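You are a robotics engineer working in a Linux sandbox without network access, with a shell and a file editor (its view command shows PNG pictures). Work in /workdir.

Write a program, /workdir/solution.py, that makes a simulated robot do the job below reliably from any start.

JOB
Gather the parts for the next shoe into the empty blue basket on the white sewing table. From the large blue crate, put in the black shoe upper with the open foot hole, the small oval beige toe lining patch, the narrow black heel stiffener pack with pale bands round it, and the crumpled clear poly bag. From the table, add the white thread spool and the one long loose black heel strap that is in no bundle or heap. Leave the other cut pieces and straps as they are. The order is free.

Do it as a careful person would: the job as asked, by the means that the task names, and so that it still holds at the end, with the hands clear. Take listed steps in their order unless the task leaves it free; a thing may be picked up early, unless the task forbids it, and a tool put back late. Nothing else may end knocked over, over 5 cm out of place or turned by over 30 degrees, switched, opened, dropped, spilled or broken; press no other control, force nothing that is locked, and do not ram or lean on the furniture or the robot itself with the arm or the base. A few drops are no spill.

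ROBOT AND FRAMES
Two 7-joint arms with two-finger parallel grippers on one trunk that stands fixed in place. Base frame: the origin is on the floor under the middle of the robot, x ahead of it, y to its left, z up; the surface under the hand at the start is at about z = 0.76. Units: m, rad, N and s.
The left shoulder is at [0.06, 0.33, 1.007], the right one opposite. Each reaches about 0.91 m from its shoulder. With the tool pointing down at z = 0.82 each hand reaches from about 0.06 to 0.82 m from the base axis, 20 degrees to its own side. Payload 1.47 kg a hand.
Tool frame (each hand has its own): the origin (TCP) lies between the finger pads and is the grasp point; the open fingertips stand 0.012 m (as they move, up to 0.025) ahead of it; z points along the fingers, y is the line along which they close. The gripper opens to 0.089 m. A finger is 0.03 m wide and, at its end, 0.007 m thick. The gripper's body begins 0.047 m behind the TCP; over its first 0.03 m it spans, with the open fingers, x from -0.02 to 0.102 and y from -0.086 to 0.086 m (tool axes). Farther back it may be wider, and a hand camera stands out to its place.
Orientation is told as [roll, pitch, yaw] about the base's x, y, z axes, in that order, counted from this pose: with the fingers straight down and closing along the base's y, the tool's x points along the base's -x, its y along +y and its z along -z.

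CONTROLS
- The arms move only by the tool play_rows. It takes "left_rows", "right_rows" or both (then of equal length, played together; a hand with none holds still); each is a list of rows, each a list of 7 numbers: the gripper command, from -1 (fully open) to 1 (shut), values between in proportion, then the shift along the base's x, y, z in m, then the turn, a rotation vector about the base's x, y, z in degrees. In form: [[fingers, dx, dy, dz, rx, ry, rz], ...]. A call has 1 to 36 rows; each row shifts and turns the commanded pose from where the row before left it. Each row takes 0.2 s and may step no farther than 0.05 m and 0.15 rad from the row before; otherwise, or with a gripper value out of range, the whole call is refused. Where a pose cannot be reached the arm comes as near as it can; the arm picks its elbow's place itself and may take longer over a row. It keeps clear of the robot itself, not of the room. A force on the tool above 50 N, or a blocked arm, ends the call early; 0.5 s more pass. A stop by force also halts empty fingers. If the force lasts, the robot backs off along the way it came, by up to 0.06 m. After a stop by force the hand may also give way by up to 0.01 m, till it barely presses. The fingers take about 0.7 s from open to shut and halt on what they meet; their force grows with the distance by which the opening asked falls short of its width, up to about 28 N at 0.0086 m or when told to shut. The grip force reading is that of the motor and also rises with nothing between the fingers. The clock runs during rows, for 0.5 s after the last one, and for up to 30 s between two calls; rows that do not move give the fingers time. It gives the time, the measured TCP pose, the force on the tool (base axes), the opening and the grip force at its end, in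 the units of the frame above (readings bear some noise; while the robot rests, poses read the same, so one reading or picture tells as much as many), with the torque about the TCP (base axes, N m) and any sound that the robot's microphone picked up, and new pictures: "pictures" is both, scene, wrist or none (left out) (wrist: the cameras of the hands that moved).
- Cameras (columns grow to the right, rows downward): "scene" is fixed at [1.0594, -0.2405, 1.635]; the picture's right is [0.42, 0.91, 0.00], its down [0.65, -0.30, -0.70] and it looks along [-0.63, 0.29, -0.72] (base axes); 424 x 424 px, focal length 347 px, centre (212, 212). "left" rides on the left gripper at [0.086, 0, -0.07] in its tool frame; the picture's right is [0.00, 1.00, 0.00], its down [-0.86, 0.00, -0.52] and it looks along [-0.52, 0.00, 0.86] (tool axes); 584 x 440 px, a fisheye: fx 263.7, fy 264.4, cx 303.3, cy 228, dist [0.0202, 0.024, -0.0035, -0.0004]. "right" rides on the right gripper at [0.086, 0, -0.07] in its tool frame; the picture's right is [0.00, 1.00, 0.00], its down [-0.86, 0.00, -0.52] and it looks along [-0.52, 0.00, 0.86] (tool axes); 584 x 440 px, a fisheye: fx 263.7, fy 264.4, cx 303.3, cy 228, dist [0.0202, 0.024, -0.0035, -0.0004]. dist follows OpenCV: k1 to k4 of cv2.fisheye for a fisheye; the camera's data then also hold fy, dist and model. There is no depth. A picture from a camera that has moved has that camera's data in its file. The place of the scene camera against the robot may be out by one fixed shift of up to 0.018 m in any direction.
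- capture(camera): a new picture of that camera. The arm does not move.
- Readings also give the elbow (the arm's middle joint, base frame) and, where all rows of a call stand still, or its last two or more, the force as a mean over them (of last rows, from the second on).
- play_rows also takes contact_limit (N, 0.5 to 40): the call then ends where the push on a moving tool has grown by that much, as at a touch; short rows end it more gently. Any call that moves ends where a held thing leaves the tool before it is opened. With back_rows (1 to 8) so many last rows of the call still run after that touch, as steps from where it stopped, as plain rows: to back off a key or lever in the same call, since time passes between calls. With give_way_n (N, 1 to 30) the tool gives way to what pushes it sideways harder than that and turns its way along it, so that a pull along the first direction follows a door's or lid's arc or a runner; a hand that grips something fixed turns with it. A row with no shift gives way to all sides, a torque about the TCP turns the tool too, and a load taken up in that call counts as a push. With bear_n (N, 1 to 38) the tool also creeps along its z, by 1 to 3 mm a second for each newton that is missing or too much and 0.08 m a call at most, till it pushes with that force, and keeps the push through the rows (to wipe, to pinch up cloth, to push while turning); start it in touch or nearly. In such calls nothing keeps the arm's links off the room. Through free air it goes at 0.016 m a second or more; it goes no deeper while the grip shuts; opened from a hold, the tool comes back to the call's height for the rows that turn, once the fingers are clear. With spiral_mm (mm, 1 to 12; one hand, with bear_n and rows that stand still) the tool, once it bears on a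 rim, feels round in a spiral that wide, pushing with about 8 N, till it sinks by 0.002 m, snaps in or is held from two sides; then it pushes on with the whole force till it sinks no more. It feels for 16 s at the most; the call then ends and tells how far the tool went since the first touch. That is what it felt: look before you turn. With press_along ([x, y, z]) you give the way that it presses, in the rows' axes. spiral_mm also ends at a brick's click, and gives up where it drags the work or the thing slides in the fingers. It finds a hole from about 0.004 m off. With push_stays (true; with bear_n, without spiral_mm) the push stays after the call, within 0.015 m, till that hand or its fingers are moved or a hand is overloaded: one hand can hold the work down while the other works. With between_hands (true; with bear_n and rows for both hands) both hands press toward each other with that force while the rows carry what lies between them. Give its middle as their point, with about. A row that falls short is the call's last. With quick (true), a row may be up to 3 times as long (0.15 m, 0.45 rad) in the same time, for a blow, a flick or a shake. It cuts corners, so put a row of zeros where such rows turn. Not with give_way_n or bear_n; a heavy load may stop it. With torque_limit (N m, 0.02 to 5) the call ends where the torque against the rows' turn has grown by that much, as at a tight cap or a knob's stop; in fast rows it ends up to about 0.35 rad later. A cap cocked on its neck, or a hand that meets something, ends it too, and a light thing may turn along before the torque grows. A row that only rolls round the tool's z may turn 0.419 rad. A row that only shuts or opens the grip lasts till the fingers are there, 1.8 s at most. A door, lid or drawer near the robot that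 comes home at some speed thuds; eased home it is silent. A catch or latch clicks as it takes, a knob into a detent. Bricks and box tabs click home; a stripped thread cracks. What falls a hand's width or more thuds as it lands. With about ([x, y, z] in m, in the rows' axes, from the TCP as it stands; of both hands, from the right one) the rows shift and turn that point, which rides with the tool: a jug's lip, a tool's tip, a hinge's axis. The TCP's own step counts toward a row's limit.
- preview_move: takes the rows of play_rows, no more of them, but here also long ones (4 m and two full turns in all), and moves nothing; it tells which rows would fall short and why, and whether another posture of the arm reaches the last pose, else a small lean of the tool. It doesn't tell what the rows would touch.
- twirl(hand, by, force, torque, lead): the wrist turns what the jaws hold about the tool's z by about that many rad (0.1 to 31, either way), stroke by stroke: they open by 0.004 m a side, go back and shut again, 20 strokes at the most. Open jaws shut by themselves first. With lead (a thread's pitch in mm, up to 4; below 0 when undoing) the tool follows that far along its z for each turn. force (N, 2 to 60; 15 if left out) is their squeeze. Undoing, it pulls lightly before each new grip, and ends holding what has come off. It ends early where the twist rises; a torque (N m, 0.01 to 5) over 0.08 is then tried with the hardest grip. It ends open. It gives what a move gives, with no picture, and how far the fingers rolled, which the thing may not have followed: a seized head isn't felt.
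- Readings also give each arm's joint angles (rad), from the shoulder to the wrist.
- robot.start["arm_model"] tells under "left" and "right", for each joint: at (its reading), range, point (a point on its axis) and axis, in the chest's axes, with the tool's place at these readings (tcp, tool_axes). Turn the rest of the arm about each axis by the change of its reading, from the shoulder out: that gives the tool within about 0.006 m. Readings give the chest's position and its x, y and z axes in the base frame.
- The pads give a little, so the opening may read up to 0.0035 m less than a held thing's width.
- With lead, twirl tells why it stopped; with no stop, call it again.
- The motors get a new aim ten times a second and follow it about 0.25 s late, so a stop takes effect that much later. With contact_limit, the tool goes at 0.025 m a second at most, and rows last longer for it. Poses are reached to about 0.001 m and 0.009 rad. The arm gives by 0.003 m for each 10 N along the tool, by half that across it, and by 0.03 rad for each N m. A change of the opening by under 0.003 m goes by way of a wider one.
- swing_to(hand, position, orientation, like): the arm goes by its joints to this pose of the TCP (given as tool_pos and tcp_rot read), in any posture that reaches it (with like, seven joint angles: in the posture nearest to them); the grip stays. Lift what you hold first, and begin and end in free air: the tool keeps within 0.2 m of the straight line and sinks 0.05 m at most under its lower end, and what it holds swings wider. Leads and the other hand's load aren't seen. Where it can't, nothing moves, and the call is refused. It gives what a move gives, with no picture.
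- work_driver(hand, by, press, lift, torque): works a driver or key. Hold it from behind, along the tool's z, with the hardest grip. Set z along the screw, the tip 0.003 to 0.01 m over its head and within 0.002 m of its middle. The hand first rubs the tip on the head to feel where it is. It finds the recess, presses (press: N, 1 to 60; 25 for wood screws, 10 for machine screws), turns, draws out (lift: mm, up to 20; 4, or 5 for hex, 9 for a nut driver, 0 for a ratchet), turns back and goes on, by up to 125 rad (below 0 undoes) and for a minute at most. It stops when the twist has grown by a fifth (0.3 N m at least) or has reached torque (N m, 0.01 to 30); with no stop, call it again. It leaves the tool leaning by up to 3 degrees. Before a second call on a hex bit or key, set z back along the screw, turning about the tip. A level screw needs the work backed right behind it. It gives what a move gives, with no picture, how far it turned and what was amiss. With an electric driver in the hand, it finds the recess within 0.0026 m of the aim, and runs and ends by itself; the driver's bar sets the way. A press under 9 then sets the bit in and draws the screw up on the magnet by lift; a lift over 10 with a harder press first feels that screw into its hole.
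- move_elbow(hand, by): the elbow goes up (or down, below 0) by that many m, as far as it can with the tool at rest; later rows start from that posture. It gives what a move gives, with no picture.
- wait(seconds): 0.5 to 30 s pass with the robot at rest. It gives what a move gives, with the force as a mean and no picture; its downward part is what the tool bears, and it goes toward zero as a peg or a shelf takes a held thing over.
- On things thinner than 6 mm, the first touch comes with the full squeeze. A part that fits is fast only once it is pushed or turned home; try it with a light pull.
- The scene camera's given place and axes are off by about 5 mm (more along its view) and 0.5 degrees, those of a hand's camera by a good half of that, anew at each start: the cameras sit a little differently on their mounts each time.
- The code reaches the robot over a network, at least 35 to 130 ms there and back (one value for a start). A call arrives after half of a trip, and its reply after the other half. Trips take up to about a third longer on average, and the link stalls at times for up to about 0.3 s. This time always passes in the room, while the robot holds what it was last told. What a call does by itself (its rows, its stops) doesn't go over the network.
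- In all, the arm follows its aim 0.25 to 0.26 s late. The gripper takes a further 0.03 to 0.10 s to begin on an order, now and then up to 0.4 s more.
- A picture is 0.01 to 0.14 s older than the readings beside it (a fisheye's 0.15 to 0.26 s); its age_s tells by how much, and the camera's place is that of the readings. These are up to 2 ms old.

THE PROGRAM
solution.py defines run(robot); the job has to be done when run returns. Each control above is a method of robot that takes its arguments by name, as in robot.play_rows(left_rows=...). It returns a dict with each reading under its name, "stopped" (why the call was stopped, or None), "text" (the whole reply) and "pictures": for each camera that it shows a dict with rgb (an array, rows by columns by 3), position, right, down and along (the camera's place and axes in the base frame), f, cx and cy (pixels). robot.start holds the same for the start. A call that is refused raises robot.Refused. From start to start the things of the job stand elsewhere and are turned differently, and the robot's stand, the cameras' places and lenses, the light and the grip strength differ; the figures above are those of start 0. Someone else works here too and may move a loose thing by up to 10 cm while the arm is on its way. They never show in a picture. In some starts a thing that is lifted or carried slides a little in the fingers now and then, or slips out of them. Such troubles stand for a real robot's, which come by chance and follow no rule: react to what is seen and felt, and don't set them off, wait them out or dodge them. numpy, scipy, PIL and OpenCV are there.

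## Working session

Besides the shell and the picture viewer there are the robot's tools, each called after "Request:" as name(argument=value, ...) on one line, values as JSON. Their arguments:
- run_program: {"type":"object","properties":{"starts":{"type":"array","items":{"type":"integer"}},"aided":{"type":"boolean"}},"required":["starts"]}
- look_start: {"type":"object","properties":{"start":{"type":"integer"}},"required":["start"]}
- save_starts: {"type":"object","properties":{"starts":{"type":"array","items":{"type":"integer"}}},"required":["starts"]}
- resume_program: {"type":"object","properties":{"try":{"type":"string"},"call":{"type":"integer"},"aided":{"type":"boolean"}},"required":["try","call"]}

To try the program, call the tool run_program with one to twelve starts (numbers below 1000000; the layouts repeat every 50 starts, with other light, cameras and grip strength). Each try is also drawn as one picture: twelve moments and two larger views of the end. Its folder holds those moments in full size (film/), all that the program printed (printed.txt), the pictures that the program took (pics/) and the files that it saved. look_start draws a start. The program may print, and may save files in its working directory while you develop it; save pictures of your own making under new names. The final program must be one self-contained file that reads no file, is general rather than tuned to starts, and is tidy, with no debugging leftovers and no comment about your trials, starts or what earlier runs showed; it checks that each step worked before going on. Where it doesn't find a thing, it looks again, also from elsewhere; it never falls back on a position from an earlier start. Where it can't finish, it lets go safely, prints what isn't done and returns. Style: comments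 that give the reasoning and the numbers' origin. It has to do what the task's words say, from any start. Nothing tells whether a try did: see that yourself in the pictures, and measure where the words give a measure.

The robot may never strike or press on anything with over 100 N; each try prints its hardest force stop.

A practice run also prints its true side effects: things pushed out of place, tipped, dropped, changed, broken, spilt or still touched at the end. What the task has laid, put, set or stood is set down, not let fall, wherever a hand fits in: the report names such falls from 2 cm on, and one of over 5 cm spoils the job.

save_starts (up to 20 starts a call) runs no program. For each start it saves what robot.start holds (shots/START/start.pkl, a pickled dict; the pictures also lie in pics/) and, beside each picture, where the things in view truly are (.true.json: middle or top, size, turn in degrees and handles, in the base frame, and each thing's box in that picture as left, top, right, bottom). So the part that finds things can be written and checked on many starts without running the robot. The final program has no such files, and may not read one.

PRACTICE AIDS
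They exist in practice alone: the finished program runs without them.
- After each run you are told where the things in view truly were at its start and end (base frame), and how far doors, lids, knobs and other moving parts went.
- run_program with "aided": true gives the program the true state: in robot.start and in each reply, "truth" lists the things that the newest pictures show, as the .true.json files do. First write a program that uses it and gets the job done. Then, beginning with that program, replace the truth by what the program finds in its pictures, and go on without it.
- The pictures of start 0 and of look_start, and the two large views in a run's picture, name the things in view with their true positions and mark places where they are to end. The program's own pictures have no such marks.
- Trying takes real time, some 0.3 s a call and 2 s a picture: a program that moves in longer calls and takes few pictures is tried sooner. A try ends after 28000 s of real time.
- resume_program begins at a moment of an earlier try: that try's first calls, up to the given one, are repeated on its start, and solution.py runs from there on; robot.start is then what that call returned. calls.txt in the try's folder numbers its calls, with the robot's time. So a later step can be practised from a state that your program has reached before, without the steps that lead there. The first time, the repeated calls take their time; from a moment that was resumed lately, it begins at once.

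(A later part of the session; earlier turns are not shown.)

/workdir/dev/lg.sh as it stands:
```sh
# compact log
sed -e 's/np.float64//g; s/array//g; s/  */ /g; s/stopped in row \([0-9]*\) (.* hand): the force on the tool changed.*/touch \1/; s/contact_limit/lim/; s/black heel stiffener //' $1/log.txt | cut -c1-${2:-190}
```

```bash
cd /workdir && cat src/g_job.py
```

```text
# ----------------------------------------------------------------------------------- the job

def viewpoint(camera, target):
    """Tool pose that puts the hand's camera at this place with the target in clear view."""
    sight = np.subtract(target, camera)
    # The camera looks 31 degrees off the fingers' way; aiming 8 degrees short of that puts
    # the target above the part of the picture that the fingers hide.
    axes = tool_axes(np.arctan2(sight[1], sight[0]), 23 * DEG - np.arctan2(np.hypot(*sight[:2]), -sight[2]))
    return camera - axes @ (0.086, 0, -0.07), axes


class Job:
    # Places of the camera and of what it looks at, in the crate's axes; the first sees the most.
    OVER_CRATE = [((0.31, 0.19), (0.23, 0.19)), ((0.2, 0.0), (0.31, 0.14)), ((0.2, 0.42), (0.25, 0.28))]
    OVER_TABLE = [((0.29, -0.15), (0.21, -0.15)), ((0.08, 0.0), (0.02, -0.14)), ((0.13, -0.36), (0.09, -0.31))]
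    # Joint angles with the elbow behind the shoulder, where the other arm's wrist never comes.
    TUCKED = (-0.3, -0.35, -0.4, 1.65, 0.3, 2.0, 1.2)

    def __init__(self, robot):
        self.robot = robot
        self.left = Arm(robot, "left")
        self.worker, self.watcher = self.left, Arm(robot, "right")
        self.basket = self.crate = self.red = self.contents = None
        self.taken_at = None  # the pose in which the part now in the hand was gripped
        self.side_error = np.zeros(2)  # of the basket's place as the watcher sees it
        self.done, self.stuck = {}, set()

    def room(self):
        return Room(self.basket, self.crate, self.red)

    def stand_aside(self, arm):
        """Out of the other arm's way, with the whole basket in view."""
        y = arm.side * max(0.45, arm.side * self.basket.centre[1] + 0.42)
        arm.swing(*viewpoint(np.array([0.3, y, 1.25]), with_z(self.basket.centre, BASKET_RIM_Z)), self.TUCKED)

    def employ(self, arm):
        if arm is not self.worker:
            self.stand_aside(self.worker)
            self.worker, self.watcher = self.watcher, self.worker
            self.note_side_error()

    def look(self, camera, target, height=1.08):
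        self.worker.set_gap(OPEN)
        self.worker.reach(*viewpoint(with_z(camera, height), with_z(target, CRATE_RIM_Z)))
        return self.worker.look()

    def survey(self):
        """Find the basket on the right and the crate on the left."""
        pictures = [arm.camera.picture(self.robot.start["pictures"][arm.name]) for arm in (self.worker, self.watcher)]
        self.basket = max((find_basket(picture, *RIGHT_SIDE) for picture in pictures), key=lambda fit: fit[1])[0]
        self.stand_aside(self.watcher)
        self.take_stock()
        for y in (0.38, 0.25, 0.5):
            picture = self.look((0.72, y), (0.64, y))
            self.crate, score = find_crate(picture, np.array([0.8, y + 0.07]))
            DEBUG["crate"] = score
            if score > 0.2:  # a good fit gives 0.33: its far half is out of view
                self.red = find_red(picture, self.crate)
                return
        raise Setback("the crate was not found")

    def look_in_basket(self):
        """Take the basket's place from straight above it; gives that picture."""
        for _ in range(3):
            over = self.basket.centre
            picture = self.look(over + 0.01 * heading(self.worker.bearing(over)), over, 1.13)
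            self.basket, score = find_basket(picture, over, 0.13)
            DEBUG["basket"] = score
            if score < 0.35:
                self.basket = find_basket(self.watcher.look(), *RIGHT_SIDE)[0]
            elif np.linalg.norm(self.basket.centre - over) < 0.035:
                return picture
        raise Setback("the basket was not found")

    def take_stock(self):
        """Note what lies in the basket. A soft part that has caught on a finger would seem to
        lie there too, but it also hides the rim, which passes behind the fingers."""
        picture = self.look_in_basket()
        for _ in range(2):
            if rim_is_covered(picture, self.basket):
                self.shake_off()
                picture = self.look_in_basket()
        self.contents = basket_contents(picture, self.basket)
        self.note_side_error()

    def shake_off(self):
        """With the fingertips inside the basket's mouth, 0.025 over the pack."""
        arm, over = self.worker, self.basket.centre
        arm.set_gap(0.02)
        arm.carry(with_z(over, BASKET_RIM_Z + 0.01), tool_axes(arm.bearing(over) + np.pi))
        arm.play([[arm.fingers, 0, 0, dz, 0, 0, 0] for dz in (0.06, 0, -0.06, 0) * 3], quick=True)

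    def basket_from_aside(self):
        return find_basket(self.watcher.look(), self.basket.centre, 0.13)

    def note_side_error(self):
        """From aside the basket looks up to 0.02 off its place. More than that is a true move."""
        error = self.basket_from_aside()[0].centre - self.basket.centre
        self.side_error = error if np.linalg.norm(error) < 0.025 else np.zeros(2)

    def basket_has_moved(self):
        """If so, its new place is noted. A hand inside it shifts the fit by up to 0.012."""
        basket, score = self.basket_from_aside()
        DEBUG["watch"] = score
        basket.centre -= self.side_error
        moved = score > 0.3 and (np.linalg.norm(basket.centre - self.basket.centre) > 0.02
                                 or abs(np.sin(basket.angle - self.basket.angle)) > 0.15)
        if moved:
            self.basket = basket
        return moved

    def outlook(self, place):
        """A picture from one of the listed places, and the place and reach of what it shows."""
        if place in self.OVER_CRATE:
            self.employ(self.left)
        camera, target = self.crate.to_base(place)
        return self.look(camera, target), self.room(), target, 0.42

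    def search(self, part):
        """Where the part lies. One from the crate may also have slipped onto the table."""
        both = [place for pair in zip(self.OVER_CRATE, self.OVER_TABLE) for place in pair]
        for place in both if part.in_crate else self.OVER_TABLE:
            seen = part.find(*self.outlook(place))
            if seen:
                return seen
        raise DeadEnd("it was not found")

    def plan(self, part, seen):
        return best_grip((self.worker, self.watcher), part, seen, self.room())

    def approach(self, part):
        """Bring a hand over the part. It may have been moved meanwhile, so look from there."""
        seen, still = self.search(part), False
        arm, grip = self.plan(part, seen)
        for _ in range(4):
            self.employ(arm)
            arm.set_gap(OPEN)
            arm.reach(with_z(grip.p[:2], seen.top + 0.11), grip.axes)
            close = part.find(arm.look(), self.room(), seen.centre, 0.24)
            if not close and still and not self.done.get(part.name):
                return seen, grip  # seen twice in the same place, and only hidden from here
            earlier, seen = seen, close or self.search(part)
            still = np.linalg.norm(seen.centre - earlier.centre) < 0.02
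            arm, grip = self.plan(part, seen)
            if close and arm is self.worker and arm.is_over(grip):
                return seen, grip
        raise Setback("it was not where it had been seen")

    def take(self, part, seen, grip):
        arm = self.worker
        arm.set_gap(grip.gap)
        # Fast to 0.015 over the part's top, then by feel.
        ready = with_z(grip.p[:2], max(seen.top + fingertip(grip.gap), grip.p[2]) + 0.015)
        arm.move((with_z(grip.p[:2], arm.p[2]), grip.axes), (ready, grip.axes), step=0.025)
        if part is PACK:
            self.draw_off_wall(seen)
        if part.depth:
            # Less than 0.01 of the pads on the part is too little to carry it by.
            if arm.lower(grip.p[2], 4) and arm.p[2] - fingertip(seen.width) > seen.top - 0.01:
                raise Setback("a finger met something on the way down")
            arm.grip(0)
            across = arm.axes[:2, 1]
            seen.centre = seen.centre + across * ((arm.p[:2] - seen.centre) @ across)  # the pads centre it
        else:
            arm.lower(grip.p[2] - 0.015, 3)
            for _ in range(3):  # a fold that slides out between the pads ends the call early
                if not arm.grip(0, rows=6, bear_n=part.press):
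                    break
        self.check_hold(part)
        self.taken_at = Pose(arm.p, arm.axes, grip.gap)
        lifted = arm.p + 0.02 * UP
        out = lifted + way_out(seen, self.room())
        if part is STRAP and self.basket.outside(seen.outline(), BASKET_FLOOR).min() < 0:
            self.trial_pull(out)
        arm.move((lifted, arm.axes), (out, arm.axes), (out + 0.04 * UP, arm.axes), step=0.015)
        self.check_hold(part)

    def trial_pull(self, toward):
        """A strap that runs in under the basket may be caught in it; then the basket comes along."""
        arm = self.worker
        before = self.basket_from_aside()[0]
        arm.play(arm.rows_through([(toward, arm.axes)], 0.005)[:6])
        if np.linalg.norm(self.basket_from_aside()[0].centre - before.centre) > 0.008:
            self.stuck.add(STRAP.name)
            raise DeadEnd("it is caught in the basket")

    def draw_off_wall(self, seen):
        """The gap between pack and crate takes a fingertip (0.007) but no whole finger (0.014)."""
        arm = self.worker
        across = heading(seen.angle + np.pi / 2)
        space = [self.crate.inside(seen.centre + s * across * seen.width / 2) - CRATE_WALL for s in (-1, 1)]
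        if seen.top > CRATE_RIM_Z + 0.01 or min(space) > 0.025:
            return
        away = with_z(across if space[0] < space[1] else -across, 0.0)
        # The fingertip starts 0.006 off the pack, where a miss puts it on the crate's rounded rim
        # and not on the pack. Tilted toward the wall and bearing down, it hooks the pack's edge.
        upright, tilted = arm.axes, rotation(np.cross(UP, away) * 20 * DEG) @ arm.axes
        tip = np.array([0, -np.sign(away @ upright[:, 1]) * OPEN / 2, fingertip(OPEN)])  # in tool axes
        edge = arm.p + upright @ (0, 0, fingertip(OPEN)) - away * (seen.width / 2 + 0.006)
        arm.move((edge - tilted @ tip, tilted))
        arm.lower(arm.p[2] - 0.03, 3)
        arm.play([[arm.fingers, *(away * 0.0006), 0, 0, 0]] * 32, bear_n=5)
        edge = arm.p + arm.axes @ tip
        arm.move((with_z(edge[:2], max(edge[2], seen.top - 0.015)) - upright @ tip, upright))

    def holds(self, part):
        # Empty fingers shut to 0.0003; the thinnest hold, the upper's wall, reads 0.0013, and a
        # spool that has slid down to its core 0.017.
        return self.worker.reading("finger_gap") > (0.01 if part.depth else 0.0007)

    def check_hold(self, part):
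        if not self.holds(part):
            raise Setback("the fingers are empty")

    def put(self, part, seen):
        arm, grip = self.worker, self.taken_at
        # A soft part may hang straight down from the pinch, and even a strap can shove the basket.
        hang = grip.p[2] - seen.base
        if not part.depth:
            hang += np.linalg.norm(seen.outline() - grip.p[:2], axis=-1).max()
        height = BASKET_RIM_Z + hang + 0.025
        for _ in range(4):
            place = best_place(arm, part, seen, grip, self.room(), 0.0)
            if place is None:
                raise Setback("its place in the basket is out of reach")
            # Coming down from over the part's middle lays a hanging end out behind the hand.
            middle = place.axes @ grip.axes.T @ with_z(seen.centre - grip.p[:2], 0.0)
            entry = place.p[:2] + (middle[:2] if part in (STRAP, BAG) else 0)
            arm.carry(with_z(entry, height), place.axes)
            self.check_hold(part)
            if self.basket_has_moved():
                continue
            # All by feel: the part may have slid in the fingers, or the basket from under it.
            way = with_z(entry, place.p[2] + max(hang - 0.045, 0.06)), place.p + 0.025 * UP
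            if not arm.feel(*((p, arm.leaned(p, place.axes)[0]) for p in way), limit=4):
                # A soft part's hanging ends push back a little, and the pack weighs 3.7 N.
                arm.lower(place.p[2] if part.bed else BASKET_FLOOR_Z, 2 if part is SPOOL else 4)
            self.check_hold(part)
            if self.basket_has_moved():
                continue
            if arm.p[2] > place.p[2] - part.bed + 0.07:  # nothing in the basket is that high
                raise Setback("it met the basket's rim")
            return self.let_go(part, place.gap)
        raise Setback("the basket does not stay in its place")

    def let_go(self, part, gap):
        arm = self.worker
        if not part.depth:
            arm.move((arm.p + 0.003 * UP, arm.axes))  # so that the opening fingers drag nothing
        arm.grip(gap, rows=4)
        self.taken_at = None
        arm.move((arm.p + 0.04 * UP, arm.axes), (arm.p + 0.075 * UP, arm.axes), step=0.015)

    def recover(self, part):
        """End with an empty hand in free air. A part still held goes back where it lay, or
        failing that onto whatever is under it."""
        arm, grip = self.worker, self.taken_at
        if grip and self.holds(part):
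            if not arm.is_over(grip):
                tried(part.name, arm.carry, with_z(grip.p[:2], SAFE_Z + 0.05), grip.axes)
            tried(part.name, arm.lower, CRATE_FLOOR_Z, 4)
        self.taken_at = None
        arm.grip(part.pinches[0].gap, rows=4)
        arm.move((with_z(arm.p[:2], max(arm.p[2], SAFE_Z)), arm.axes), step=0.025)

    def fetch(self, part):
        seen, grip = self.approach(part)
        self.take(part, seen, grip)
        self.put(part, seen)

    def gather(self, part):
        """True once the basket shows the part. One that slips may fall into it, so look after every try."""
        before, setback = self.contents, None
        for _ in range(4):
            setback = tried(part.name, self.fetch, part)
            if setback:
                tried(part.name, self.recover, part)
            if not tried(part.name, self.take_stock) and self.contents[part.tone] - before[part.tone] > part.area:
                return True
            if isinstance(setback, DeadEnd):
                break
        return False

    def left_outside(self):
        """The parts that a last look finds in the crate or on the table."""
        looks = [self.outlook(places[0]) for places in (self.OVER_TABLE, self.OVER_CRATE)]
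        return [part for part in PARTS if part.name not in self.stuck and any(part.find(*look) for look in looks)]

    def do(self):
        self.survey()
        for part in PARTS:
            self.done[part.name] = self.gather(part)
        for part in self.left_outside():
            self.done[part.name] = self.gather(part)


def tried(what, step, *arguments):
    """Run the step; gives its setback, if it had one."""
    try:
        step(*arguments)
    except Setback as setback:
        print(f"{what}: {setback}")
        return setback
    return None


def run(robot):
    job = Job(robot)
    tried("the job", job.do)
    missing = [part.name for part in PARTS if not job.done.get(part.name)]
    print("Not seen in the basket: " + ", ".join(missing) if missing else "All six parts are in the basket.")
```

```bash
cd /workdir && cat src/a_head.py src/b_arm.py src/c_room.py src/e_parts.py src/f_plan.py
```

```text
"""Gather the six parts for the next shoe into the blue basket on the sewing table.

Each part goes through the same steps: find it with a hand camera, choose an arm, a grip and
a place in the basket that leave the hand clear of the walls, look once more from just above
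it, take it, set it down by touch, and check in a picture that it lies in the basket. One arm
works at a time; the other stands aside and watches the basket, which is light and may move.

Lengths are in m, angles in rad, places in the robot's base frame. The sizes of the parts and
the furniture are measured ones; where they stand is always taken from the pictures.
"""
from dataclasses import dataclass

import cv2
import numpy as np
from scipy import ndimage, optimize
from scipy.spatial.transform import Rotation

TABLE_Z = 0.76
BASKET_FLOOR_Z, BASKET_RIM_Z = 0.765, 0.867
BASKET_FLOOR, BASKET_MOUTH, BASKET_RIM = (0.1375, 0.0975), (0.165, 0.125), (0.183, 0.143)  # half sizes
CRATE_FLOOR_Z, CRATE_RIM_Z = 0.659, 0.722  # its floor is the top of the boards stacked in it
CRATE_SIZE = (0.78, 0.568)
CRATE_WALL = 0.037  # width of the crate's rim
ON_RIM = (CRATE_RIM_Z - CRATE_FLOOR_Z) / 2  # by which a thing's middle is raised with one end on that rim
RED_TOP_Z = 0.825  # the red basket that leans over the crate's far end

RIGHT_SIDE = np.array([0.45, -0.15]), 0.35  # middle and reach of the search for the basket
SAFE_Z = 1.0  # the fingertips pass 0.06 over the basket's rim even where a swing sinks by 0.05
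OPEN = 0.089
DEG = np.pi / 180
UP = np.array([0.0, 0.0, 1.0])
DOWN = np.diag([-1.0, 1.0, -1.0])  # tool axes at roll = pitch = yaw = 0


class Setback(Exception):
    """A step did not work; the part is looked for again."""


class DeadEnd(Setback):
    """Trying again right away would not help."""


class OutOfReach(Setback):
    """The arm cannot get there this way."""


def heading(angle):
    """Level unit vector(s) at this angle from the base's x."""
    return np.stack([np.cos(angle), np.sin(angle)], -1)


def with_z(xy, z):
    xy = np.asarray(xy, float)
    return np.concatenate([xy, np.broadcast_to(z, xy.shape[:-1])[..., None]], -1)


def steps(limit, step):
    """From -limit to limit."""
    return np.arange(-limit, limit + step / 2, step)


def rotation(vector):
    return Rotation.from_rotvec(vector).as_matrix()


def about_z(angle):
    return rotation(np.multiply.outer(angle, UP))


def placed(uv, centre, angle):
    """Level points of a thing's own axes in the base frame."""
    return centre + np.asarray(uv) @ about_z(angle)[:2, :2].T


def tool_axes(yaw, pitch=0.0):
    """Fingers down; a positive pitch swings their tips toward the side of the hand's camera."""
    return about_z(yaw) @ rotation(np.multiply.outer(pitch, [0.0, 1.0, 0.0])) @ DOWN


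# ---------------------------------------------------------------------------------- the arms

def fingertip(gap):
    """How far the fingertips stand ahead of the TCP; measured by touching the table."""
    return float(np.interp(gap, [0, 0.02, 0.04, 0.06, OPEN], [0.0244, 0.0255, 0.024, 0.021, 0.0144]))


def hand_points(gap):
    """Points on the outside of the hand, in tool axes."""
    def box(xs, ys, zs):
        return np.stack(np.meshgrid(xs, ys, zs), -1).reshape(-1, 3)

    def both(y):
        return [-y, y]

    # The fingertips are meant to touch what the part lies on, so their last 0.015 is left out.
    knuckle = np.interp(gap, [0, 0.04, OPEN], [0.052, 0.072, 0.086])
    behind = np.interp(gap, [0, 0.04, OPEN], [0.04, 0.047, 0.06])
    return np.vstack([
        box(both(0.015), both(gap / 2 + 0.008), [fingertip(gap) - 0.015]),
        box(both(0.015), both(gap / 2 + 0.022), [-0.015]),
        box(both(0.018), both(knuckle - 0.012), [0.015 - behind]),
        box(both(0.018), both(knuckle), [-behind]),
        box([-0.02, 0.033], [-0.052, 0, 0.052], [-0.047, -0.1]),  # body
        box([0.071, 0.104], both(0.017), [-0.052, -0.09]),  # camera
        box([-0.057], both(0.022), [-0.078, -0.115]),  # connector box opposite the camera
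        box(both(0.04), both(0.04), [-0.15, -0.2])])  # wrist


class Arm:
    """One arm. Rows count from the commanded pose, so that is what p and axes hold."""

    # From arm_model: joint 6 lies 0.247 behind the TCP and 0.076 beside the tool's axis, and
    # at most 0.649 from the shoulder. The last 0.014 is spared: a straight elbow is slow.
    WRIST_BACK, WRIST_ASIDE, STRETCH = 0.247, 0.076, 0.635
    # Joint 7 ends 5 degrees short of where the camera points at the arm's own shoulder.
    TWIST_MARGIN = 18 * DEG

    def __init__(self, robot, name):
        self.robot, self.name = robot, name
        self.side = 1 if name == "left" else -1
        self.shoulder = np.add(robot.start["chest position"], robot.start["arm_model"][name]["point"][0])
        self.camera = Camera()
        self.reply = robot.start
        self.fingers = -1.0
        self.take_measured_pose()

    def call(self, control, **arguments):
        try:
            self.reply = control(**arguments)
        except self.robot.Refused as refusal:
            raise OutOfReach(refusal) from refusal

    def reading(self, what):
        return self.reply[f"{self.name}_{what}"]

    def take_measured_pose(self):
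        self.p = np.array(self.reading("tool_pos"), float)
        self.axes = Rotation.from_euler("xyz", self.reading("tcp_rot")).as_matrix() @ DOWN

    def bearing(self, p):
        return np.arctan2(p[..., 1] - self.shoulder[1], p[..., 0] - self.shoulder[0])

    def twist(self, p, axes):
        """The hand's yaw counted from the stop of joint 7: 0 to 2 pi."""
        turn = axes @ DOWN
        yaw = np.arctan2(turn[..., 1, 0] - turn[..., 0, 1], turn[..., 0, 0] + turn[..., 1, 1])
        return (yaw - self.bearing(p)) % (2 * np.pi)

    def can_twist(self, p, axes):
        return np.abs(self.twist(p, axes) - np.pi) < np.pi - self.TWIST_MARGIN

    def can_stretch(self, p, axes):
        z = axes[..., 2]
        wrist = p - self.WRIST_BACK * z - self.shoulder
        along = (wrist * z).sum(-1)
        across = np.linalg.norm(wrist - along[..., None] * z, axis=-1)
        return np.hypot(across - self.WRIST_ASIDE, along) <= self.STRETCH

    def leaned(self, p, axes):
        """The axes with the fingers swung outward just enough to reach p, and by how much."""
        hinge = with_z(heading(self.bearing(p) - np.pi / 2), 0.0)
        lean = np.zeros(p.shape[:-1])
        new = axes
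        for _ in range(25):
            short = ~self.can_stretch(p, new)
            if not short.any():
                break
            lean = lean + short * 2 * DEG
            new = rotation(hinge * lean[..., None]) @ axes
        return new, lean

    def play(self, rows, **options):
        """Play rows. True if they were ended by a touch that was asked for, or while pressing;
        other stops are setbacks."""
        for first in range(0, len(rows), 36):
            part = np.array(rows[first:first + 36], float)
            self.call(self.robot.play_rows, **{f"{self.name}_rows": part.tolist()}, **options)
            stopped = self.reply["stopped"]
            short = "out of reach" in self.reply["text"]
            if stopped or short or "bear_n" in options:
                self.take_measured_pose()
            else:
                for row in part:
                    self.p = self.p + row[1:4]
                    self.axes = rotation(row[4:] * DEG) @ self.axes
            if stopped and ("contact_limit" in options or "bear_n" in options):
                return True
            if short:
                raise OutOfReach("a pose was out of reach")
            if stopped:
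                raise Setback(stopped)
        return False

    def rows_through(self, poses, step):
        """Rows along straight lines. The hand turns the way round that spares joint 7's stop."""
        def split(p, axes):
            twist = self.twist(p, axes)
            tilt = axes @ DOWN @ about_z(-twist - self.bearing(p))
            return np.r_[p, twist, Rotation.from_matrix(tilt).as_rotvec()]

        rows, p, axes = [], self.p, self.axes
        for goal in poses:
            start, end = split(p, axes), split(*goal)
            change, way = end - start, np.linspace(start, end, 21)
            # The yaw changes fastest where the way passes nearest to the shoulder.
            turn = 20 * np.abs(np.diff(way[:, 3] + self.bearing(way))).max() + np.linalg.norm(change[4:])
            count = int(np.ceil(max(np.linalg.norm(change[:3]) / step, turn / 0.12) - 1e-3))
            for state in np.linspace(start, end, count + 1)[1:]:
                new = rotation(state[4:]) @ tool_axes(state[3] + self.bearing(state))
                turned = Rotation.from_matrix(new @ axes.T).as_rotvec()
                rows.append([self.fingers, *(state[:3] - p), *(turned / DEG)])
                p, axes = state[:3], new
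        return rows

    def move(self, *poses, step=0.04):
        """Go through these (position, axes), leaning where the arm is too short for them."""
        self.play(self.rows_through([(p, self.leaned(p, axes)[0]) for p, axes in poses], step))

    def reach(self, p, axes):
        """Take the empty hand there. Rows let the elbow drift round till a joint is at its
        stop, while a swing puts it back, so the swing is the first choice."""
        try:
            self.swing(with_z(p[:2], max(p[2], SAFE_Z)), axes)
        except OutOfReach:
            self.glide(with_z(p[:2], max(p[2], SAFE_Z)), axes)
        self.move((p, axes))

    def carry(self, p, axes):
        """Take a load there: in straight lines if the arm can, since they shake it least."""
        try:
            self.glide(p, axes)
        except OutOfReach:
            self.swing(p + 0.05 * UP, axes)
            self.move((p, axes))

    def glide(self, p, axes):
        """Up to that height, and across."""
        self.move((with_z(self.p[:2], max(self.p[2], p[2])), self.axes), (p, axes))

    def swing(self, p, axes, like=None):
        """Go by the joints, by way of a pose near the trunk: a wide arc meets the sewing machine."""
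        if self.p[2] < SAFE_Z - 0.005:
            self.move((with_z(self.p[:2], SAFE_Z), self.axes))
        if abs(self.bearing(p) - self.bearing(self.p)) > 30 * DEG:
            far = max(p, self.p, key=lambda q: np.linalg.norm((q - self.shoulder)[:2]))
            near = with_z(self.shoulder[:2] + 0.35 * heading(self.bearing(far)), SAFE_Z + 0.08)
            if np.linalg.norm((far - self.shoulder)[:2]) > 0.45:
                self.swing_once(near, tool_axes(self.bearing(near) + np.pi))
        self.swing_once(p, axes, like)

    def swing_once(self, p, axes, like=None):
        """Unless told otherwise it ends elbow up, with the whole arm in one upright plane."""
        axes = self.leaned(p, axes)[0]
        like = like or (-self.side * self.bearing(p), 0.3, 0.0, 1.7, 0.0, 1.2, self.twist(p, axes) - np.pi)
        self.call(self.robot.swing_to, hand=self.name, position=p.tolist(), like=[float(q) for q in like],
                  orientation=Rotation.from_matrix(axes @ DOWN).as_euler("xyz").tolist())
        self.take_measured_pose()
        if self.reply["stopped"]:
            raise Setback(self.reply["stopped"])
        self.p, self.axes = p, axes

    def is_over(self, pose):
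        """Whether the hand stands above this pose, to within 0.03 and 25 degrees."""
        return (np.linalg.norm((self.p - pose.p)[:2]) < 0.03
                and np.trace(self.axes @ pose.axes.T) > 1 + 2 * np.cos(25 * DEG))

    def feel(self, *poses, limit):
        """Go slowly through these poses. True if the hand felt limit N and stopped there."""
        return self.play(self.rows_through(poses, 0.005), contact_limit=limit)

    def lower(self, z, limit):
        return self.feel((with_z(self.p[:2], z), self.axes), limit=limit)

    def set_gap(self, gap):
        """The fingers go there during the next rows."""
        self.fingers = 1 - 2 * gap / OPEN

    def grip(self, gap, rows=1, **options):
        self.set_gap(gap)
        return self.play([[self.fingers, 0, 0, 0, 0, 0, 0]] * rows, **options)

    def look(self):
        """A picture at rest: a fisheye's is up to 0.26 s old and the arm follows 0.26 s late."""
        self.play([[self.fingers, 0, 0, 0, 0, 0, 0]], pictures="wrist")
        return self.camera.picture(self.reply["pictures"][self.name])


# ---------------------------------------------------------------------------------- the room

class Basket:
    def __init__(self, centre, angle):
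        self.centre, self.angle = np.array(centre, float), angle

    def to_base(self, uv):
        """From the basket's own axes (u along it, v across it)."""
        return placed(uv, self.centre, self.angle)

    def to_own(self, xy):
        return (np.asarray(xy) - self.centre) @ about_z(self.angle)[:2, :2]

    def outside(self, xy, half, radius=0.03):
        """Distance outside a rounded rectangle of this half size; negative inside it."""
        over = np.abs(self.to_own(xy)) - half + radius
        return np.linalg.norm(np.maximum(over, 0), axis=-1) + np.minimum(over.max(-1), 0) - radius


class Crate:
    """Known by the outer corner of its rim that is nearest to the robot and the table."""

    def __init__(self, corner, angle):
        self.corner, self.angle = np.array(corner, float), angle

    def to_base(self, uv):
        return placed(uv, self.corner, self.angle)

    def to_own(self, xy):
        return (np.asarray(xy) - self.corner) @ about_z(self.angle)[:2, :2]

    def inside(self, xy):
        """Distance inside the rim's outer edge."""
        own = self.to_own(xy)
        return np.minimum(own, CRATE_SIZE - own).min(-1)

    def on_table(self, xy):
        """The table runs along the crate. Its far corner, under the sewing machine, is left out."""
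        u, v = np.moveaxis(self.to_own(xy), -1, 0)
        return (u > -0.25) & (v < -0.035) & ((u < 0.2) | (v > -0.4))


class Room:
    """What stands in the hand's way, as a map of heights."""
    CELL, ORIGIN, SHAPE = 0.004, np.array([0.0, -0.8]), (280, 450)
    LEVELS = np.arange(0.665, 0.88, 0.005)

    def __init__(self, basket, crate, red):
        self.basket, self.crate = basket, crate
        cells = self.ORIGIN + self.CELL * np.moveaxis(np.indices(self.SHAPE), 0, -1)
        height = np.full(self.SHAPE, TABLE_Z)
        inside = crate.inside(cells)
        height[inside > -0.02] = CRATE_RIM_Z
        height[inside > CRATE_WALL] = CRATE_FLOOR_Z
        under_red = np.zeros(self.SHAPE, np.uint8)
        if len(red):
            cv2.fillConvexPoly(under_red, cv2.convexHull(self.cell(red)[:, ::-1].astype(np.int32)), 1)
        height[under_red > 0] = RED_TOP_Z
        flare = np.interp(basket.outside(cells, BASKET_FLOOR), [0, BASKET_MOUTH[0] - BASKET_FLOOR[0]],
                          [BASKET_FLOOR_Z, BASKET_RIM_Z])
        under_blue = basket.outside(cells, BASKET_RIM) < 0
        height = np.where(under_blue, flare, height)
        self.free = np.array([self.distances(height > z + 1e-6) for z in self.LEVELS])
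        self.open_sky = self.distances(under_blue | (under_red > 0))

    def cell(self, xy):
        return np.round((xy - self.ORIGIN) / self.CELL).astype(int).clip(0, np.array(self.SHAPE) - 1)

    def distances(self, taken):
        return cv2.distanceTransform((~taken).astype(np.uint8), cv2.DIST_L2, 5).clip(0, 100) * self.CELL

    def from_rims(self, xy):
        """Level distance to the nearest place that has a basket's rim over it."""
        cell = self.cell(xy)
        return self.open_sky[cell[..., 0], cell[..., 1]]

    def clearance(self, points):
        """Level distance from each point to whatever reaches up to its height."""
        cell = self.cell(points[..., :2])
        level = (np.searchsorted(self.LEVELS, points[..., 2] - 0.002) - 1).clip(0)
        return self.free[level, cell[..., 0], cell[..., 1]]

    def hand_clearance(self, arm, p, axes, gap):
        """The least clearance of the hand on its way straight down to each of these poses."""
        points, least = hand_points(gap), np.inf
        for rise in (0.0, 0.04, 0.08):
            above = p + rise * UP
            turned = np.einsum("nij,kj->nki", arm.leaned(above, axes)[0], points)
            least = np.minimum(least, self.clearance(above[:, None] + turned).min(-1))
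        return least


@dataclass
class Seen:
    """Where a part lies: a box standing on the height base."""
    centre: np.ndarray
    angle: float
    length: float
    width: float
    base: float
    top: float
    bed: object = None  # the Seen of the other part that it lies on, if any

    def to_base(self, uv):
        return placed(uv, self.centre, self.angle)

    def covers(self, xy):
        own = (xy - self.centre) @ about_z(self.angle)[:2, :2]
        return (np.abs(own) <= (self.length / 2, self.width / 2)).all(-1)

    def outline(self):
        grid = np.stack(np.meshgrid(np.linspace(-0.5, 0.5, 7), [-0.5, 0, 0.5]), -1).reshape(-1, 2)
        return self.to_base(grid * (self.length, self.width))


# --------------------------------------------------------------------------------- the parts

@dataclass
class Pinch:
    """One way to grip a part."""
    gap: float  # opening of the fingers on the way down
    along: float = 0.0  # place on the part, from its middle
    across: float = 0.0
    turn: float = None  # of the hand from closing across the part; None if any will do
    lean: float = 0.0  # how far the hand may lean
    cost: float = 0.0
    step: float = 0.0  # how much lower the finger nearer to the part's end has to stand


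@dataclass
class Part:
    name: str
    find: callable
    in_crate: bool  # where the job says that it lies
    tone: str
    area: float  # m² of that tone that it adds to the basket, at the least: a third of its own
    pinches: list
    tip: float  # how far the part may be tipped when it is set down
    depth: float  # of the TCP below a solid part's top; 0 for a soft part, pinched on its bed
    press: float  # N with which the fingertips bear on that bed while they shut
    spot: tuple  # place in the basket: toward the spool's end, toward the pack's side
    bed: float = 0.0  # how high over the floor it is let go; 0 to feel for the floor


# The basket's floor is 0.275 x 0.195. The pack (0.19 x 0.066) and the spool share one long
# side and the upper (0.21 x 0.095) takes the other, with the flat parts under it and the bag
# on it, so that nothing reaches the rim. The spool may stand on the strap and the patch lies
# on the pack, which gives the order.
SPOOL = Part("white thread spool", find_spool, False, "pale", 0.0005,
             [Pinch(0.075, lean=32 * DEG)], 2 * DEG, 0.02, 0, (0.106, 0.042))
# Fingers that shut along the strap raise a loop that lies deep between the pads. Shutting
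# across it they hold only its edges, but need less room beside the basket.
STRAP = Part("long loose heel strap", find_strap, False, "black", 0.0005,
             [Pinch(0.06, u, turn=90 * DEG) for u in steps(0.04, 0.01)]
             + [Pinch(0.035, u, turn=0, lean=16 * DEG, cost=6) for u in steps(0.06, 0.01)],
             24 * DEG, 0, 4, (-0.01, -0.04))
# The patch (0.116 long) is as wide as the pack under it, so only its ends offer an edge. One
# fingertip stands 0.007 beyond an end and pushes it; the other pins the patch, which buckles.
PATCH = Part("toe lining patch", find_patch, True, "beige", 0.002,
             [Pinch(0.07, s * 0.03, turn=90 * DEG, step=0.0015) for s in (-1, 1)]
             + [Pinch(0.085, turn=0, lean=16 * DEG, cost=6)],
             30 * DEG, 0, 7, (0.0, -0.04))
# One finger goes into the foot hole; the wall beside it runs 14 degrees off the upper's axis.
UPPER = Part("shoe upper", find_upper, True, "black", 0.005,
             [Pinch(0.055, -0.018, s * 0.035, s * 14 * DEG, 16 * DEG) for s in (-1, 1)],
             24 * DEG, 0, 2, (-0.005, -0.048))
PACK = Part("black heel stiffener pack", find_pack, True, "black", 0.005,
            [Pinch(OPEN, u, turn=0, lean=16 * DEG, cost=100 * abs(u)) for u in steps(0.05, 0.025)],
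            10 * DEG, 0.01, 0, (-0.035, 0.042))
# The bag (0.03 thick where it sags) rests on the upper (0.03) while the fingers are still above
# it. Deeper down they would open into it and could hook it.
BAG = Part("empty poly bag", find_bag, True, "pale", 0.002,
           [Pinch(0.07, u, v, lean=32 * DEG) for u in steps(0.045, 0.015) for v in steps(0.03, 0.015)],
           30 * DEG, 0, 2, (-0.04, -0.04), 0.05)
PARTS = (SPOOL, STRAP, PATCH, UPPER, PACK, BAG)


# ---------------------------------------------------------------------------------- planning

MARGIN = 0.006  # a plan keeps the hand this far from the walls: their places are known to 0.004


@dataclass
class Pose:
    p: np.ndarray
    axes: np.ndarray
    gap: float
    cost: float = 0.0


def crowding(clearance, margin=MARGIN):
    """Cost of passing this near to a wall."""
    return np.where(clearance <= margin, np.inf, 4 * (1 - np.minimum(clearance, 0.026) / 0.026) ** 2)


def grips(arm, part, pinch, seen, room):
    """The poses in which this arm can take the part with this pinch."""
    if part is BAG and (abs(pinch.along) > seen.length / 3 or abs(pinch.across) > seen.width / 3):
        return []  # it is crumpled smaller than that
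    yaws = np.arange(0, 360, 20) * DEG if pinch.turn is None else seen.angle + pinch.turn + np.array([0, np.pi])
    yaw, pitch = (grid.ravel() for grid in np.meshgrid(yaws, steps(pinch.lean, 8 * DEG).round(6)))
    xy = seen.to_base((pinch.along, pinch.across))
    axes = tool_axes(yaw, pitch)
    roll = np.sign(axes[:, :2, 1] @ (xy - seen.centre)) * pinch.step / pinch.gap
    axes = axes @ rotation(np.multiply.outer(roll, [1.0, 0.0, 0.0]))
    # A soft part is met by the fingertips; when they lean, by their lower corners.
    contact = np.stack([-0.015 * np.sign(pitch), 0 * pitch, 0 * pitch + fingertip(pinch.gap)], -1)
    if part.depth:
        p = np.tile(with_z(xy, seen.top - part.depth), (len(axes), 1))
    else:
        p = with_z(xy, seen.base) - np.einsum("nij,nj->ni", axes, contact)
    good = arm.can_stretch(p + 0.02 * UP, axes) & arm.can_twist(p, axes)
    if seen.bed:
        for side in (-1, 1):  # both fingertips need their footing on it
            good &= seen.bed.covers(xy + side * (pinch.gap / 2 + 0.01) * axes[:, :2, 1])
    if not good.any():
        return []
    p, axes, pitch = p[good], axes[good], pitch[good]
    cost = pinch.cost + (pitch / (16 * DEG)) ** 2 + (np.hypot(pinch.along, pinch.across) / 0.04) ** 2
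    cost += 0.1 * np.abs(arm.twist(p, axes) - np.pi)
    # The pack may stand so near a wall that the fingers have to draw it off first.
    cost += crowding(room.hand_clearance(arm, p + (0.02 * UP if part is PACK else 0), axes, pinch.gap))
    return [Pose(p[i], axes[i], pinch.gap, cost[i]) for i in np.flatnonzero(np.isfinite(cost))]


def release_gap(part, seen, grip):
    """Opening that frees the part and still fits between the basket's walls."""
    return min(seen.width + 0.014 if part.depth else 0.06, grip.gap)


def best_place(arm, part, seen, grip, room, margin=MARGIN):
    """The pose in which the part, held like this, lies at its spot in the basket, or None."""
    # The pack's side is the one nearer to the left arm, which alone reaches into the crate
    # and cannot tip the pack much; the spool's end is the farther one for the same reason.
    basket = room.basket
    lengthwise = np.array([-1, 1]) * np.sign(basket.to_own((0.06, 0.33)))
    round_part = part.pinches[0].turn is None
    turns = np.arange(0, 360, 20) * DEG if round_part else basket.angle - seen.angle + np.array([0, np.pi])
    options = np.array([(du, dv, turn) for du in steps(0.012, 0.012) for dv in steps(0.016, 0.008) for turn in turns])
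    spot = np.multiply(part.spot, lengthwise) + options[:, :2]
    turn = about_z(options[:, 2])
    held = grip.p - with_z(seen.centre, seen.base)
    p = with_z(basket.to_base(spot), BASKET_FLOOR_Z + part.bed) + turn @ held
    axes, lean = arm.leaned(p + 0.02 * UP, turn @ grip.axes)
    cost = (lean / max(part.tip, 10 * DEG)) ** 2 + (np.hypot(*options[:, :2].T) / 0.012) ** 2
    cost += 0.1 * np.abs(arm.twist(p, axes) - arm.twist(grip.p, grip.axes))
    if part is BAG:  # film pinched between a fingertip and the hard pack gives a jolt of 50 N
        tips = basket.to_own((p + fingertip(0) * axes[..., 2])[:, :2]) * lengthwise
        cost += 4 * (tips[:, 1] > -0.025)
    gap = release_gap(part, seen, grip)
    cost += crowding(room.hand_clearance(arm, p, axes, gap), margin)
    cost[(lean > part.tip + 1e-6) | ~arm.can_twist(p, axes)] = np.inf
    best = np.argmin(cost)
    return Pose(p[best], axes[best], gap, cost[best]) if np.isfinite(cost[best]) else None


def best_grip(arms, part, seen, room):
    """(arm, grip) that serves best for both taking and placing. The first arm is preferred."""
    best, least = None, np.inf
    for extra, arm in enumerate(arms):
        options = [grip for pinch in part.pinches for grip in grips(arm, part, pinch, seen, room)]
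        for grip in options:
            grip.cost += 0 if arm.is_over(grip) else 2  # no change of mind for a small gain
        for grip in sorted(options, key=lambda grip: grip.cost)[:60]:
            if extra + grip.cost >= least:
                break
            place = best_place(arm, part, seen, grip, room)
            if place and extra + grip.cost + place.cost < least:
                best, least = (arm, grip), extra + grip.cost + place.cost
    if best is None:
        raise Setback("no arm can take it from there to the basket")
    return best


def way_out(seen, room):
    """The shortest level shift that draws the part from under the rim of either basket."""
    for distance in np.arange(0, 0.13, 0.01):
        shifts = distance * heading(np.arange(0, 360, 15) * DEG)
        clear = room.from_rims(seen.outline() + shifts[:, None]).min(-1)
        if clear.max() > 0.006:
            return with_z(shifts[np.argmax(clear)], 0.0)
    return np.zeros(3)
```

```bash
cd /workdir && sh dev/lg.sh runs/034_start318 260 | awk '/search search .*pack/{f=1} f' | grep -v '^==' | grep -n -E 'SHORT|INJECT|FIND' | cut -c1-260 | head -24; cat runs/034_start318/printed.txt | head -30
```

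```text
5: FIND pack (([0.6736, 0.1985]), 0, 0.19, 0.066, 0.659, False) {'pack': [0.918]} true None
9: FIND pack (([0.6812, 0.1968]), 1, 0.19, 0.066, 0.659, False) {'pack': [0.993]} true None
18: INJECT [ 0.2825 -0.3239]
20: SHORT left hand out of reach, approached as far as the arm can: row 22 (row 22: the arm would meet the other arm; short by 0.018 m and 0.035 rad)
22: SHORT left hand out of reach, approached as far as the arm can: row 1 (row 1: the arm would meet the other arm; short by 0.03 m and 0.0 rad)
24: SHORT left hand out of reach, approached as far as the arm can: row 1 (row 1: the arm would meet the other arm; short by 0.038 m and 0.0 rad)
26: SHORT left hand out of reach, approached as far as the arm can: row 1 (row 1: the arm would meet the other arm; short by 0.03 m and 0.0 rad)
30: SHORT left hand out of reach, approached as far as the arm can: row 1 (row 1: the arm would meet the other arm; short by 0.02 m and 0.0 rad)
32: SHORT left hand out of reach, approached as far as the arm can: row 1 (row 1: the arm would meet the other arm; short by 0.028 m and 0.0 rad)
34: SHORT left hand out of reach, approached as far as the arm can: row 1 (row 1: the arm would meet the other arm; short by 0.039 m and 0.0 rad)
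37: SHORT left hand out of reach, approached as far as the arm can: row 1 (row 1: the arm would meet the other arm; short by 0.028 m and 0.0 rad)
39: SHORT left hand out of reach, approached as far as the arm can: row 1 (row 1: the arm would meet the other arm; short by 0.028 m and 0.0 rad)
42: SHORT left hand out of reach, approached as far as the arm can: row 1 (row 1: the arm would meet the other arm; short by 0.021 m and 0.0 rad)
44: SHORT left hand out of reach, approached as far as the arm can: row 1 (row 1: the arm would meet the other arm; short by 0.028 m and 0.0 rad)
46: SHORT left hand out of reach, approached as far as the arm can: row 1 (row 1: the arm would meet the other arm; short by 0.038 m and 0.0 rad)
49: SHORT left hand out of reach, approached as far as the arm can: row 1 (row 1: the arm would meet the other arm; short by 0.028 m and 0.0 rad)
51: SHORT left hand out of reach, approached as far as the arm can: row 1 (row 1: the arm would meet the other arm; short by 0.028 m and 0.0 rad)
54: SHORT left hand out of reach, approached as far as the arm can: row 1 (row 1: the arm would meet the other arm; short by 0.02 m and 0.0 rad)
56: SHORT left hand out of reach, approached as far as the arm can: row 1 (row 1: the arm would meet the other arm; short by 0.028 m and 0.0 rad)
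58: SHORT left hand out of reach, approached as far as the arm can: row 1 (row 1: the arm would meet the other arm; short by 0.039 m and 0.0 rad)
61: SHORT left hand out of reach, approached as far as the arm can: row 1 (row 1: the arm would meet the other arm; short by 0.028 m and 0.0 rad)
63: SHORT left hand out of reach, approached as far as the arm can: row 1 (row 1: the arm would meet the other arm; short by 0.028 m and 0.0 rad)
66: SHORT left hand out of reach, approached as far as the arm can: row 1 (row 1: the arm would meet the other arm; short by 0.02 m and 0.0 rad)
68: SHORT left hand out of reach, approached as far as the arm can: row 1 (row 1: the arm would meet the other arm; short by 0.027 m and 0.0 rad)
black heel stiffener pack: a pose was out of reach
black heel stiffener pack: a pose was out of reach
black heel stiffener pack: a pose was out of reach
black heel stiffener pack: a pose was out of reach
black heel stiffener pack: a pose was out of reach
black heel stiffener pack: a pose was out of reach
black heel stiffener pack: a pose was out of reach
black heel stiffener pack: a pose was out of reach
black heel stiffener pack: a pose was out of reach
black heel stiffener pack: a pose was out of reach
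black heel stiffener pack: a pose was out of reach
black heel stiffener pack: a pose was out of reach
black heel stiffener pack: a pose was out of reach
empty poly bag: a pose was out of reach
empty poly bag: a pose was out of reach
empty poly bag: a pose was out of reach
Not seen in the basket: black heel stiffener pack
wall 1281
```

```bash
cd /workdir && sh dev/lg.sh runs/034_start318 230 | awk '/search search .*pack/{f=1} f' | grep -v '^==' | grep -v SHORT | sed -n '14,32p;52,66p' | cut -c1-200; grep -c . runs/034_start318/log.txt
```

```text
133 287.5 play l 3 [0.6811 0.2181 0.7145] [ -0. -0. -178.] F [0.4, -1.2, -0.5] gap 0.0888 0.1 q [ 0.2 0.9 -0. 1.5 0. 0.8 0.2] 
134 288.6 play l 2 {'lim': 4} [0.6812 0.2174 0.7049] [ -0. -0. -178.] F [0.3, 0.2, 0.0] gap 0.0888 0.1 q [ 0.2 0.9 -0. 1.5 0. 0.8 0.2] 
135 290.4 play l 1 [0.6815 0.216 0.7077] [ -0. 0. -179.] F [-1.4, -1.2, 4.1] gap 0.0653 20.9 q [ 0.2 0.9 -0. 1.5 0. 0.8 0.2] 
136 292.1 play l 5 [0.6801 0.2176 0.7634] [ -0. -0. -179.] F [-0.8, -0.7, -3.6] gap 0.0653 20.6 q [ 0.2 0.8 -0. 1.5 0. 0.9 0.2] 
 INJECT [ 0.2825 -0.3239]
137 297.4 play l 22 [ 0.2632 -0.2707 0.9389] [-0. -0. 88.] F [-1.5, -0.1, -3.0] gap 0.0653 20.9 q [ 0.9 0.6 0.5 1.3 -0.3 1.3 -0.2] 
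138 298.2 play l 2 [ 0.2635 -0.2712 0.9391] [-0. -0. 88.] F [0.0, -0.5, -2.7] gap 0.0653 20.6 q [ 0.9 0.7 0.5 1.3 -0.3 1.3 -0.2] 
139 299.1 play l 20 [ 0.2635 -0.2712 0.9391] [-0. -0. 88.] F [-1.0, 0.6, -3.9] gap 0.0653 20.2 q [ 0.9 0.7 0.5 1.3 -0.3 1.3 -0.2] 
140 299.9 play l 2 [ 0.2635 -0.2712 0.939 ] [-0. -0. 88.] F [-0.6, 0.5, -3.9] gap 0.0653 20.7 q [ 0.9 0.7 0.5 1.3 -0.3 1.3 -0.2] 
141 301.8 play l 36 {'lim': 4} [ 0.2631 -0.271 0.9157] [-0. -0. 88.] F [-0.1, 0.5, -2.4] gap 0.0653 20.6 q [ 0.9 0.7 0.5 1.3 -0.3 1.2 -0.2] touch 6
142 303.4 play l 4 [ 0.2636 -0.2707 0.9158] [-0. -0. 88.] F [0.6, 0.5, -0.3] gap 0.0886 0.0 q [ 0.9 0.7 0.5 1.3 -0.3 1.2 -0.2] 
143 304.2 play l 4 [ 0.2637 -0.2707 0.9167] [-0. -0. 88.] F [0.6, 0.0, -0.6] gap 0.0886 0.0 q [ 0.9 0.7 0.5 1.3 -0.3 1.2 -0.2] 
144 305.0 play l 3 [ 0.2638 -0.2707 0.9166] [-0. -0. 88.] F [0.5, 0.3, 0.1] gap 0.0886 0.0 q [ 0.9 0.7 0.5 1.3 -0.3 1.2 -0.2] 
145 305.9 play l 10 [ 0.2638 -0.2707 0.9166] [-0. -0. 88.] F [0.8, 1.0, 0.4] gap 0.0886 0.0 q [ 0.9 0.7 0.5 1.3 -0.3 1.2 -0.2] 
 BASKET [ 0.2825 -0.3239] 85.7 {} true None {'black': 0.0129, 'beige': 0.0021, 'pale': 0.0017}
146 306.7 play l 3 [ 0.2638 -0.2707 0.9166] [-0. -0. 88.] F [0.7, 0.6, -0.1] gap 0.0886 0.1 q [ 0.9 0.7 0.5 1.3 -0.3 1.2 -0.2] 
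147 307.5 play l 21 [ 0.2638 -0.2707 0.9166] [-0. -0. 88.] F [-0.3, 0.9, 0.4] gap 0.0886 0.1 q [ 0.9 0.7 0.5 1.3 -0.3 1.2 -0.2] 
148 308.9 play l 4 [ 0.2638 -0.2707 0.9166] [-0. -0. 88.] F [-0.1, -0.1, -0.2] gap 0.0886 0.2 q [ 0.9 0.7 0.5 1.3 -0.3 1.2 -0.2] 
149 309.8 play l 4 [ 0.2638 -0.2707 0.9166] [-0. -0. 88.] F [-0.2, 1.1, 0.6] gap 0.0886 0.0 q [ 0.9 0.7 0.5 1.3 -0.3 1.2 -0.2] 
166 325.7 play l 4 [ 0.2638 -0.2707 0.9166] [-0. -0. 88.] F [-0.3, 0.0, 0.7] gap 0.0697 0.0 q [ 0.9 0.7 0.5 1.3 -0.3 1.2 -0.2] 
167 326.5 play l 4 [ 0.2643 -0.2704 0.9322] [-0. -0. 88.] F [0.0, 0.7, 0.1] gap 0.0697 0.1 q [ 0.9 0.7 0.5 1.3 -0.3 1.3 -0.2] 
168 327.8 play l 2 [ 0.266 -0.2701 0.9313] [-0. -0. 88.] F [2.4, 1.3, -3.0] gap 0.088 0.1 q [ 0.9 0.7 0.5 1.3 -0.3 1.3 -0.2] 
169 328.6 play l 10 [ 0.2665 -0.2691 0.9354] [-0. -0. 88.] F [2.9, 1.7, -1.8] gap 0.0876 0.1 q [ 0.9 0.6 0.5 1.3 -0.3 1.3 -0.2] 
 BASKET [ 0.2825 -0.3239] 85.7 {} true None {'black': 0.0129, 'beige': 0.0021, 'pale': 0.0017}
170 329.7 play l 2 [ 0.2705 -0.2664 0.9959] [-0. 0. 88.] F [6.6, 4.7, -2.9] gap 0.0868 0.1 q [ 0.9 0.6 0.5 1.1 -0.3 1.4 -0.2] 
171 331.7 swin l 0 [ 0.1735 -0.0004 1.0802] [ 0. 0. 109.] F [-0.4, -0.8, 0.9] gap 0.0887 0.1 q [ 1.2 -0.4 0. 2.1 0. 1.4 -0. ] 
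172 334.7 swin l 0 [0.6493 0.3093 1.0003] [ 0. 10. 180.] F [0.2, -0.2, 0.2] gap 0.0887 0.1 q [-0.1 0.2 0.1 1.7 -0.1 1. 0.1] 
173 336.3 play l 1 [0.6496 0.3099 0.996 ] [ 0. 10. 180.] F [-0.2, -0.8, 0.7] gap 0.0887 0.0 q [-0.1 0.3 0.1 1.7 -0.1 1. 0.1] 
174 337.1 play l 1 {'pictures': 'wrist'} [0.6496 0.3097 0.996 ] [ 0. 10. 180.] F [0.0, 0.3, 0.9] gap 0.0887 0.0 q [-0.1 0.3 0.1 1.7 -0.1 1. 0.1] 
 FIND empty poly bag (([0.7641, 0.2913]), 158, (0.147), (0.107), 0.659, False) {'bag': [[0.009, 0.147, 0.107, 0.764]]} true None
175 341.2 swin l 0 [0.7169 0.2946 1.0001] [ 0. 0. 60.] F [0.4, 0.2, -0.4] gap 0.0887 0.1 q [ 0. 0.7 0.1 0.9 -0.1 1.5 -2. ] 
176 342.9 play l 5 [0.7155 0.2961 0.8209] [ 0. 0. 60.] F [0.3, -0.4, -0.2] gap 0.0887 0.0 q [ 0. 0.8 0.1 1.3 -0.1 1. -2. ] 
177 343.8 play l 1 {'pictures': 'wrist'} [0.7156 0.2962 0.8214] [ 0. 0. 60.] F [0.4, 1.1, 0.1] gap 0.0887 0.1 q [ 0. 0.8 0.1 1.3 -0.1 1. -2. ] 
 FIND empty poly bag (([0.7715, 0.294 ]), 173, (0.151), (0.114), 0.659, False) {'bag': [[0.013, 0.151, 0.114, 1.0]]} true None
375
```

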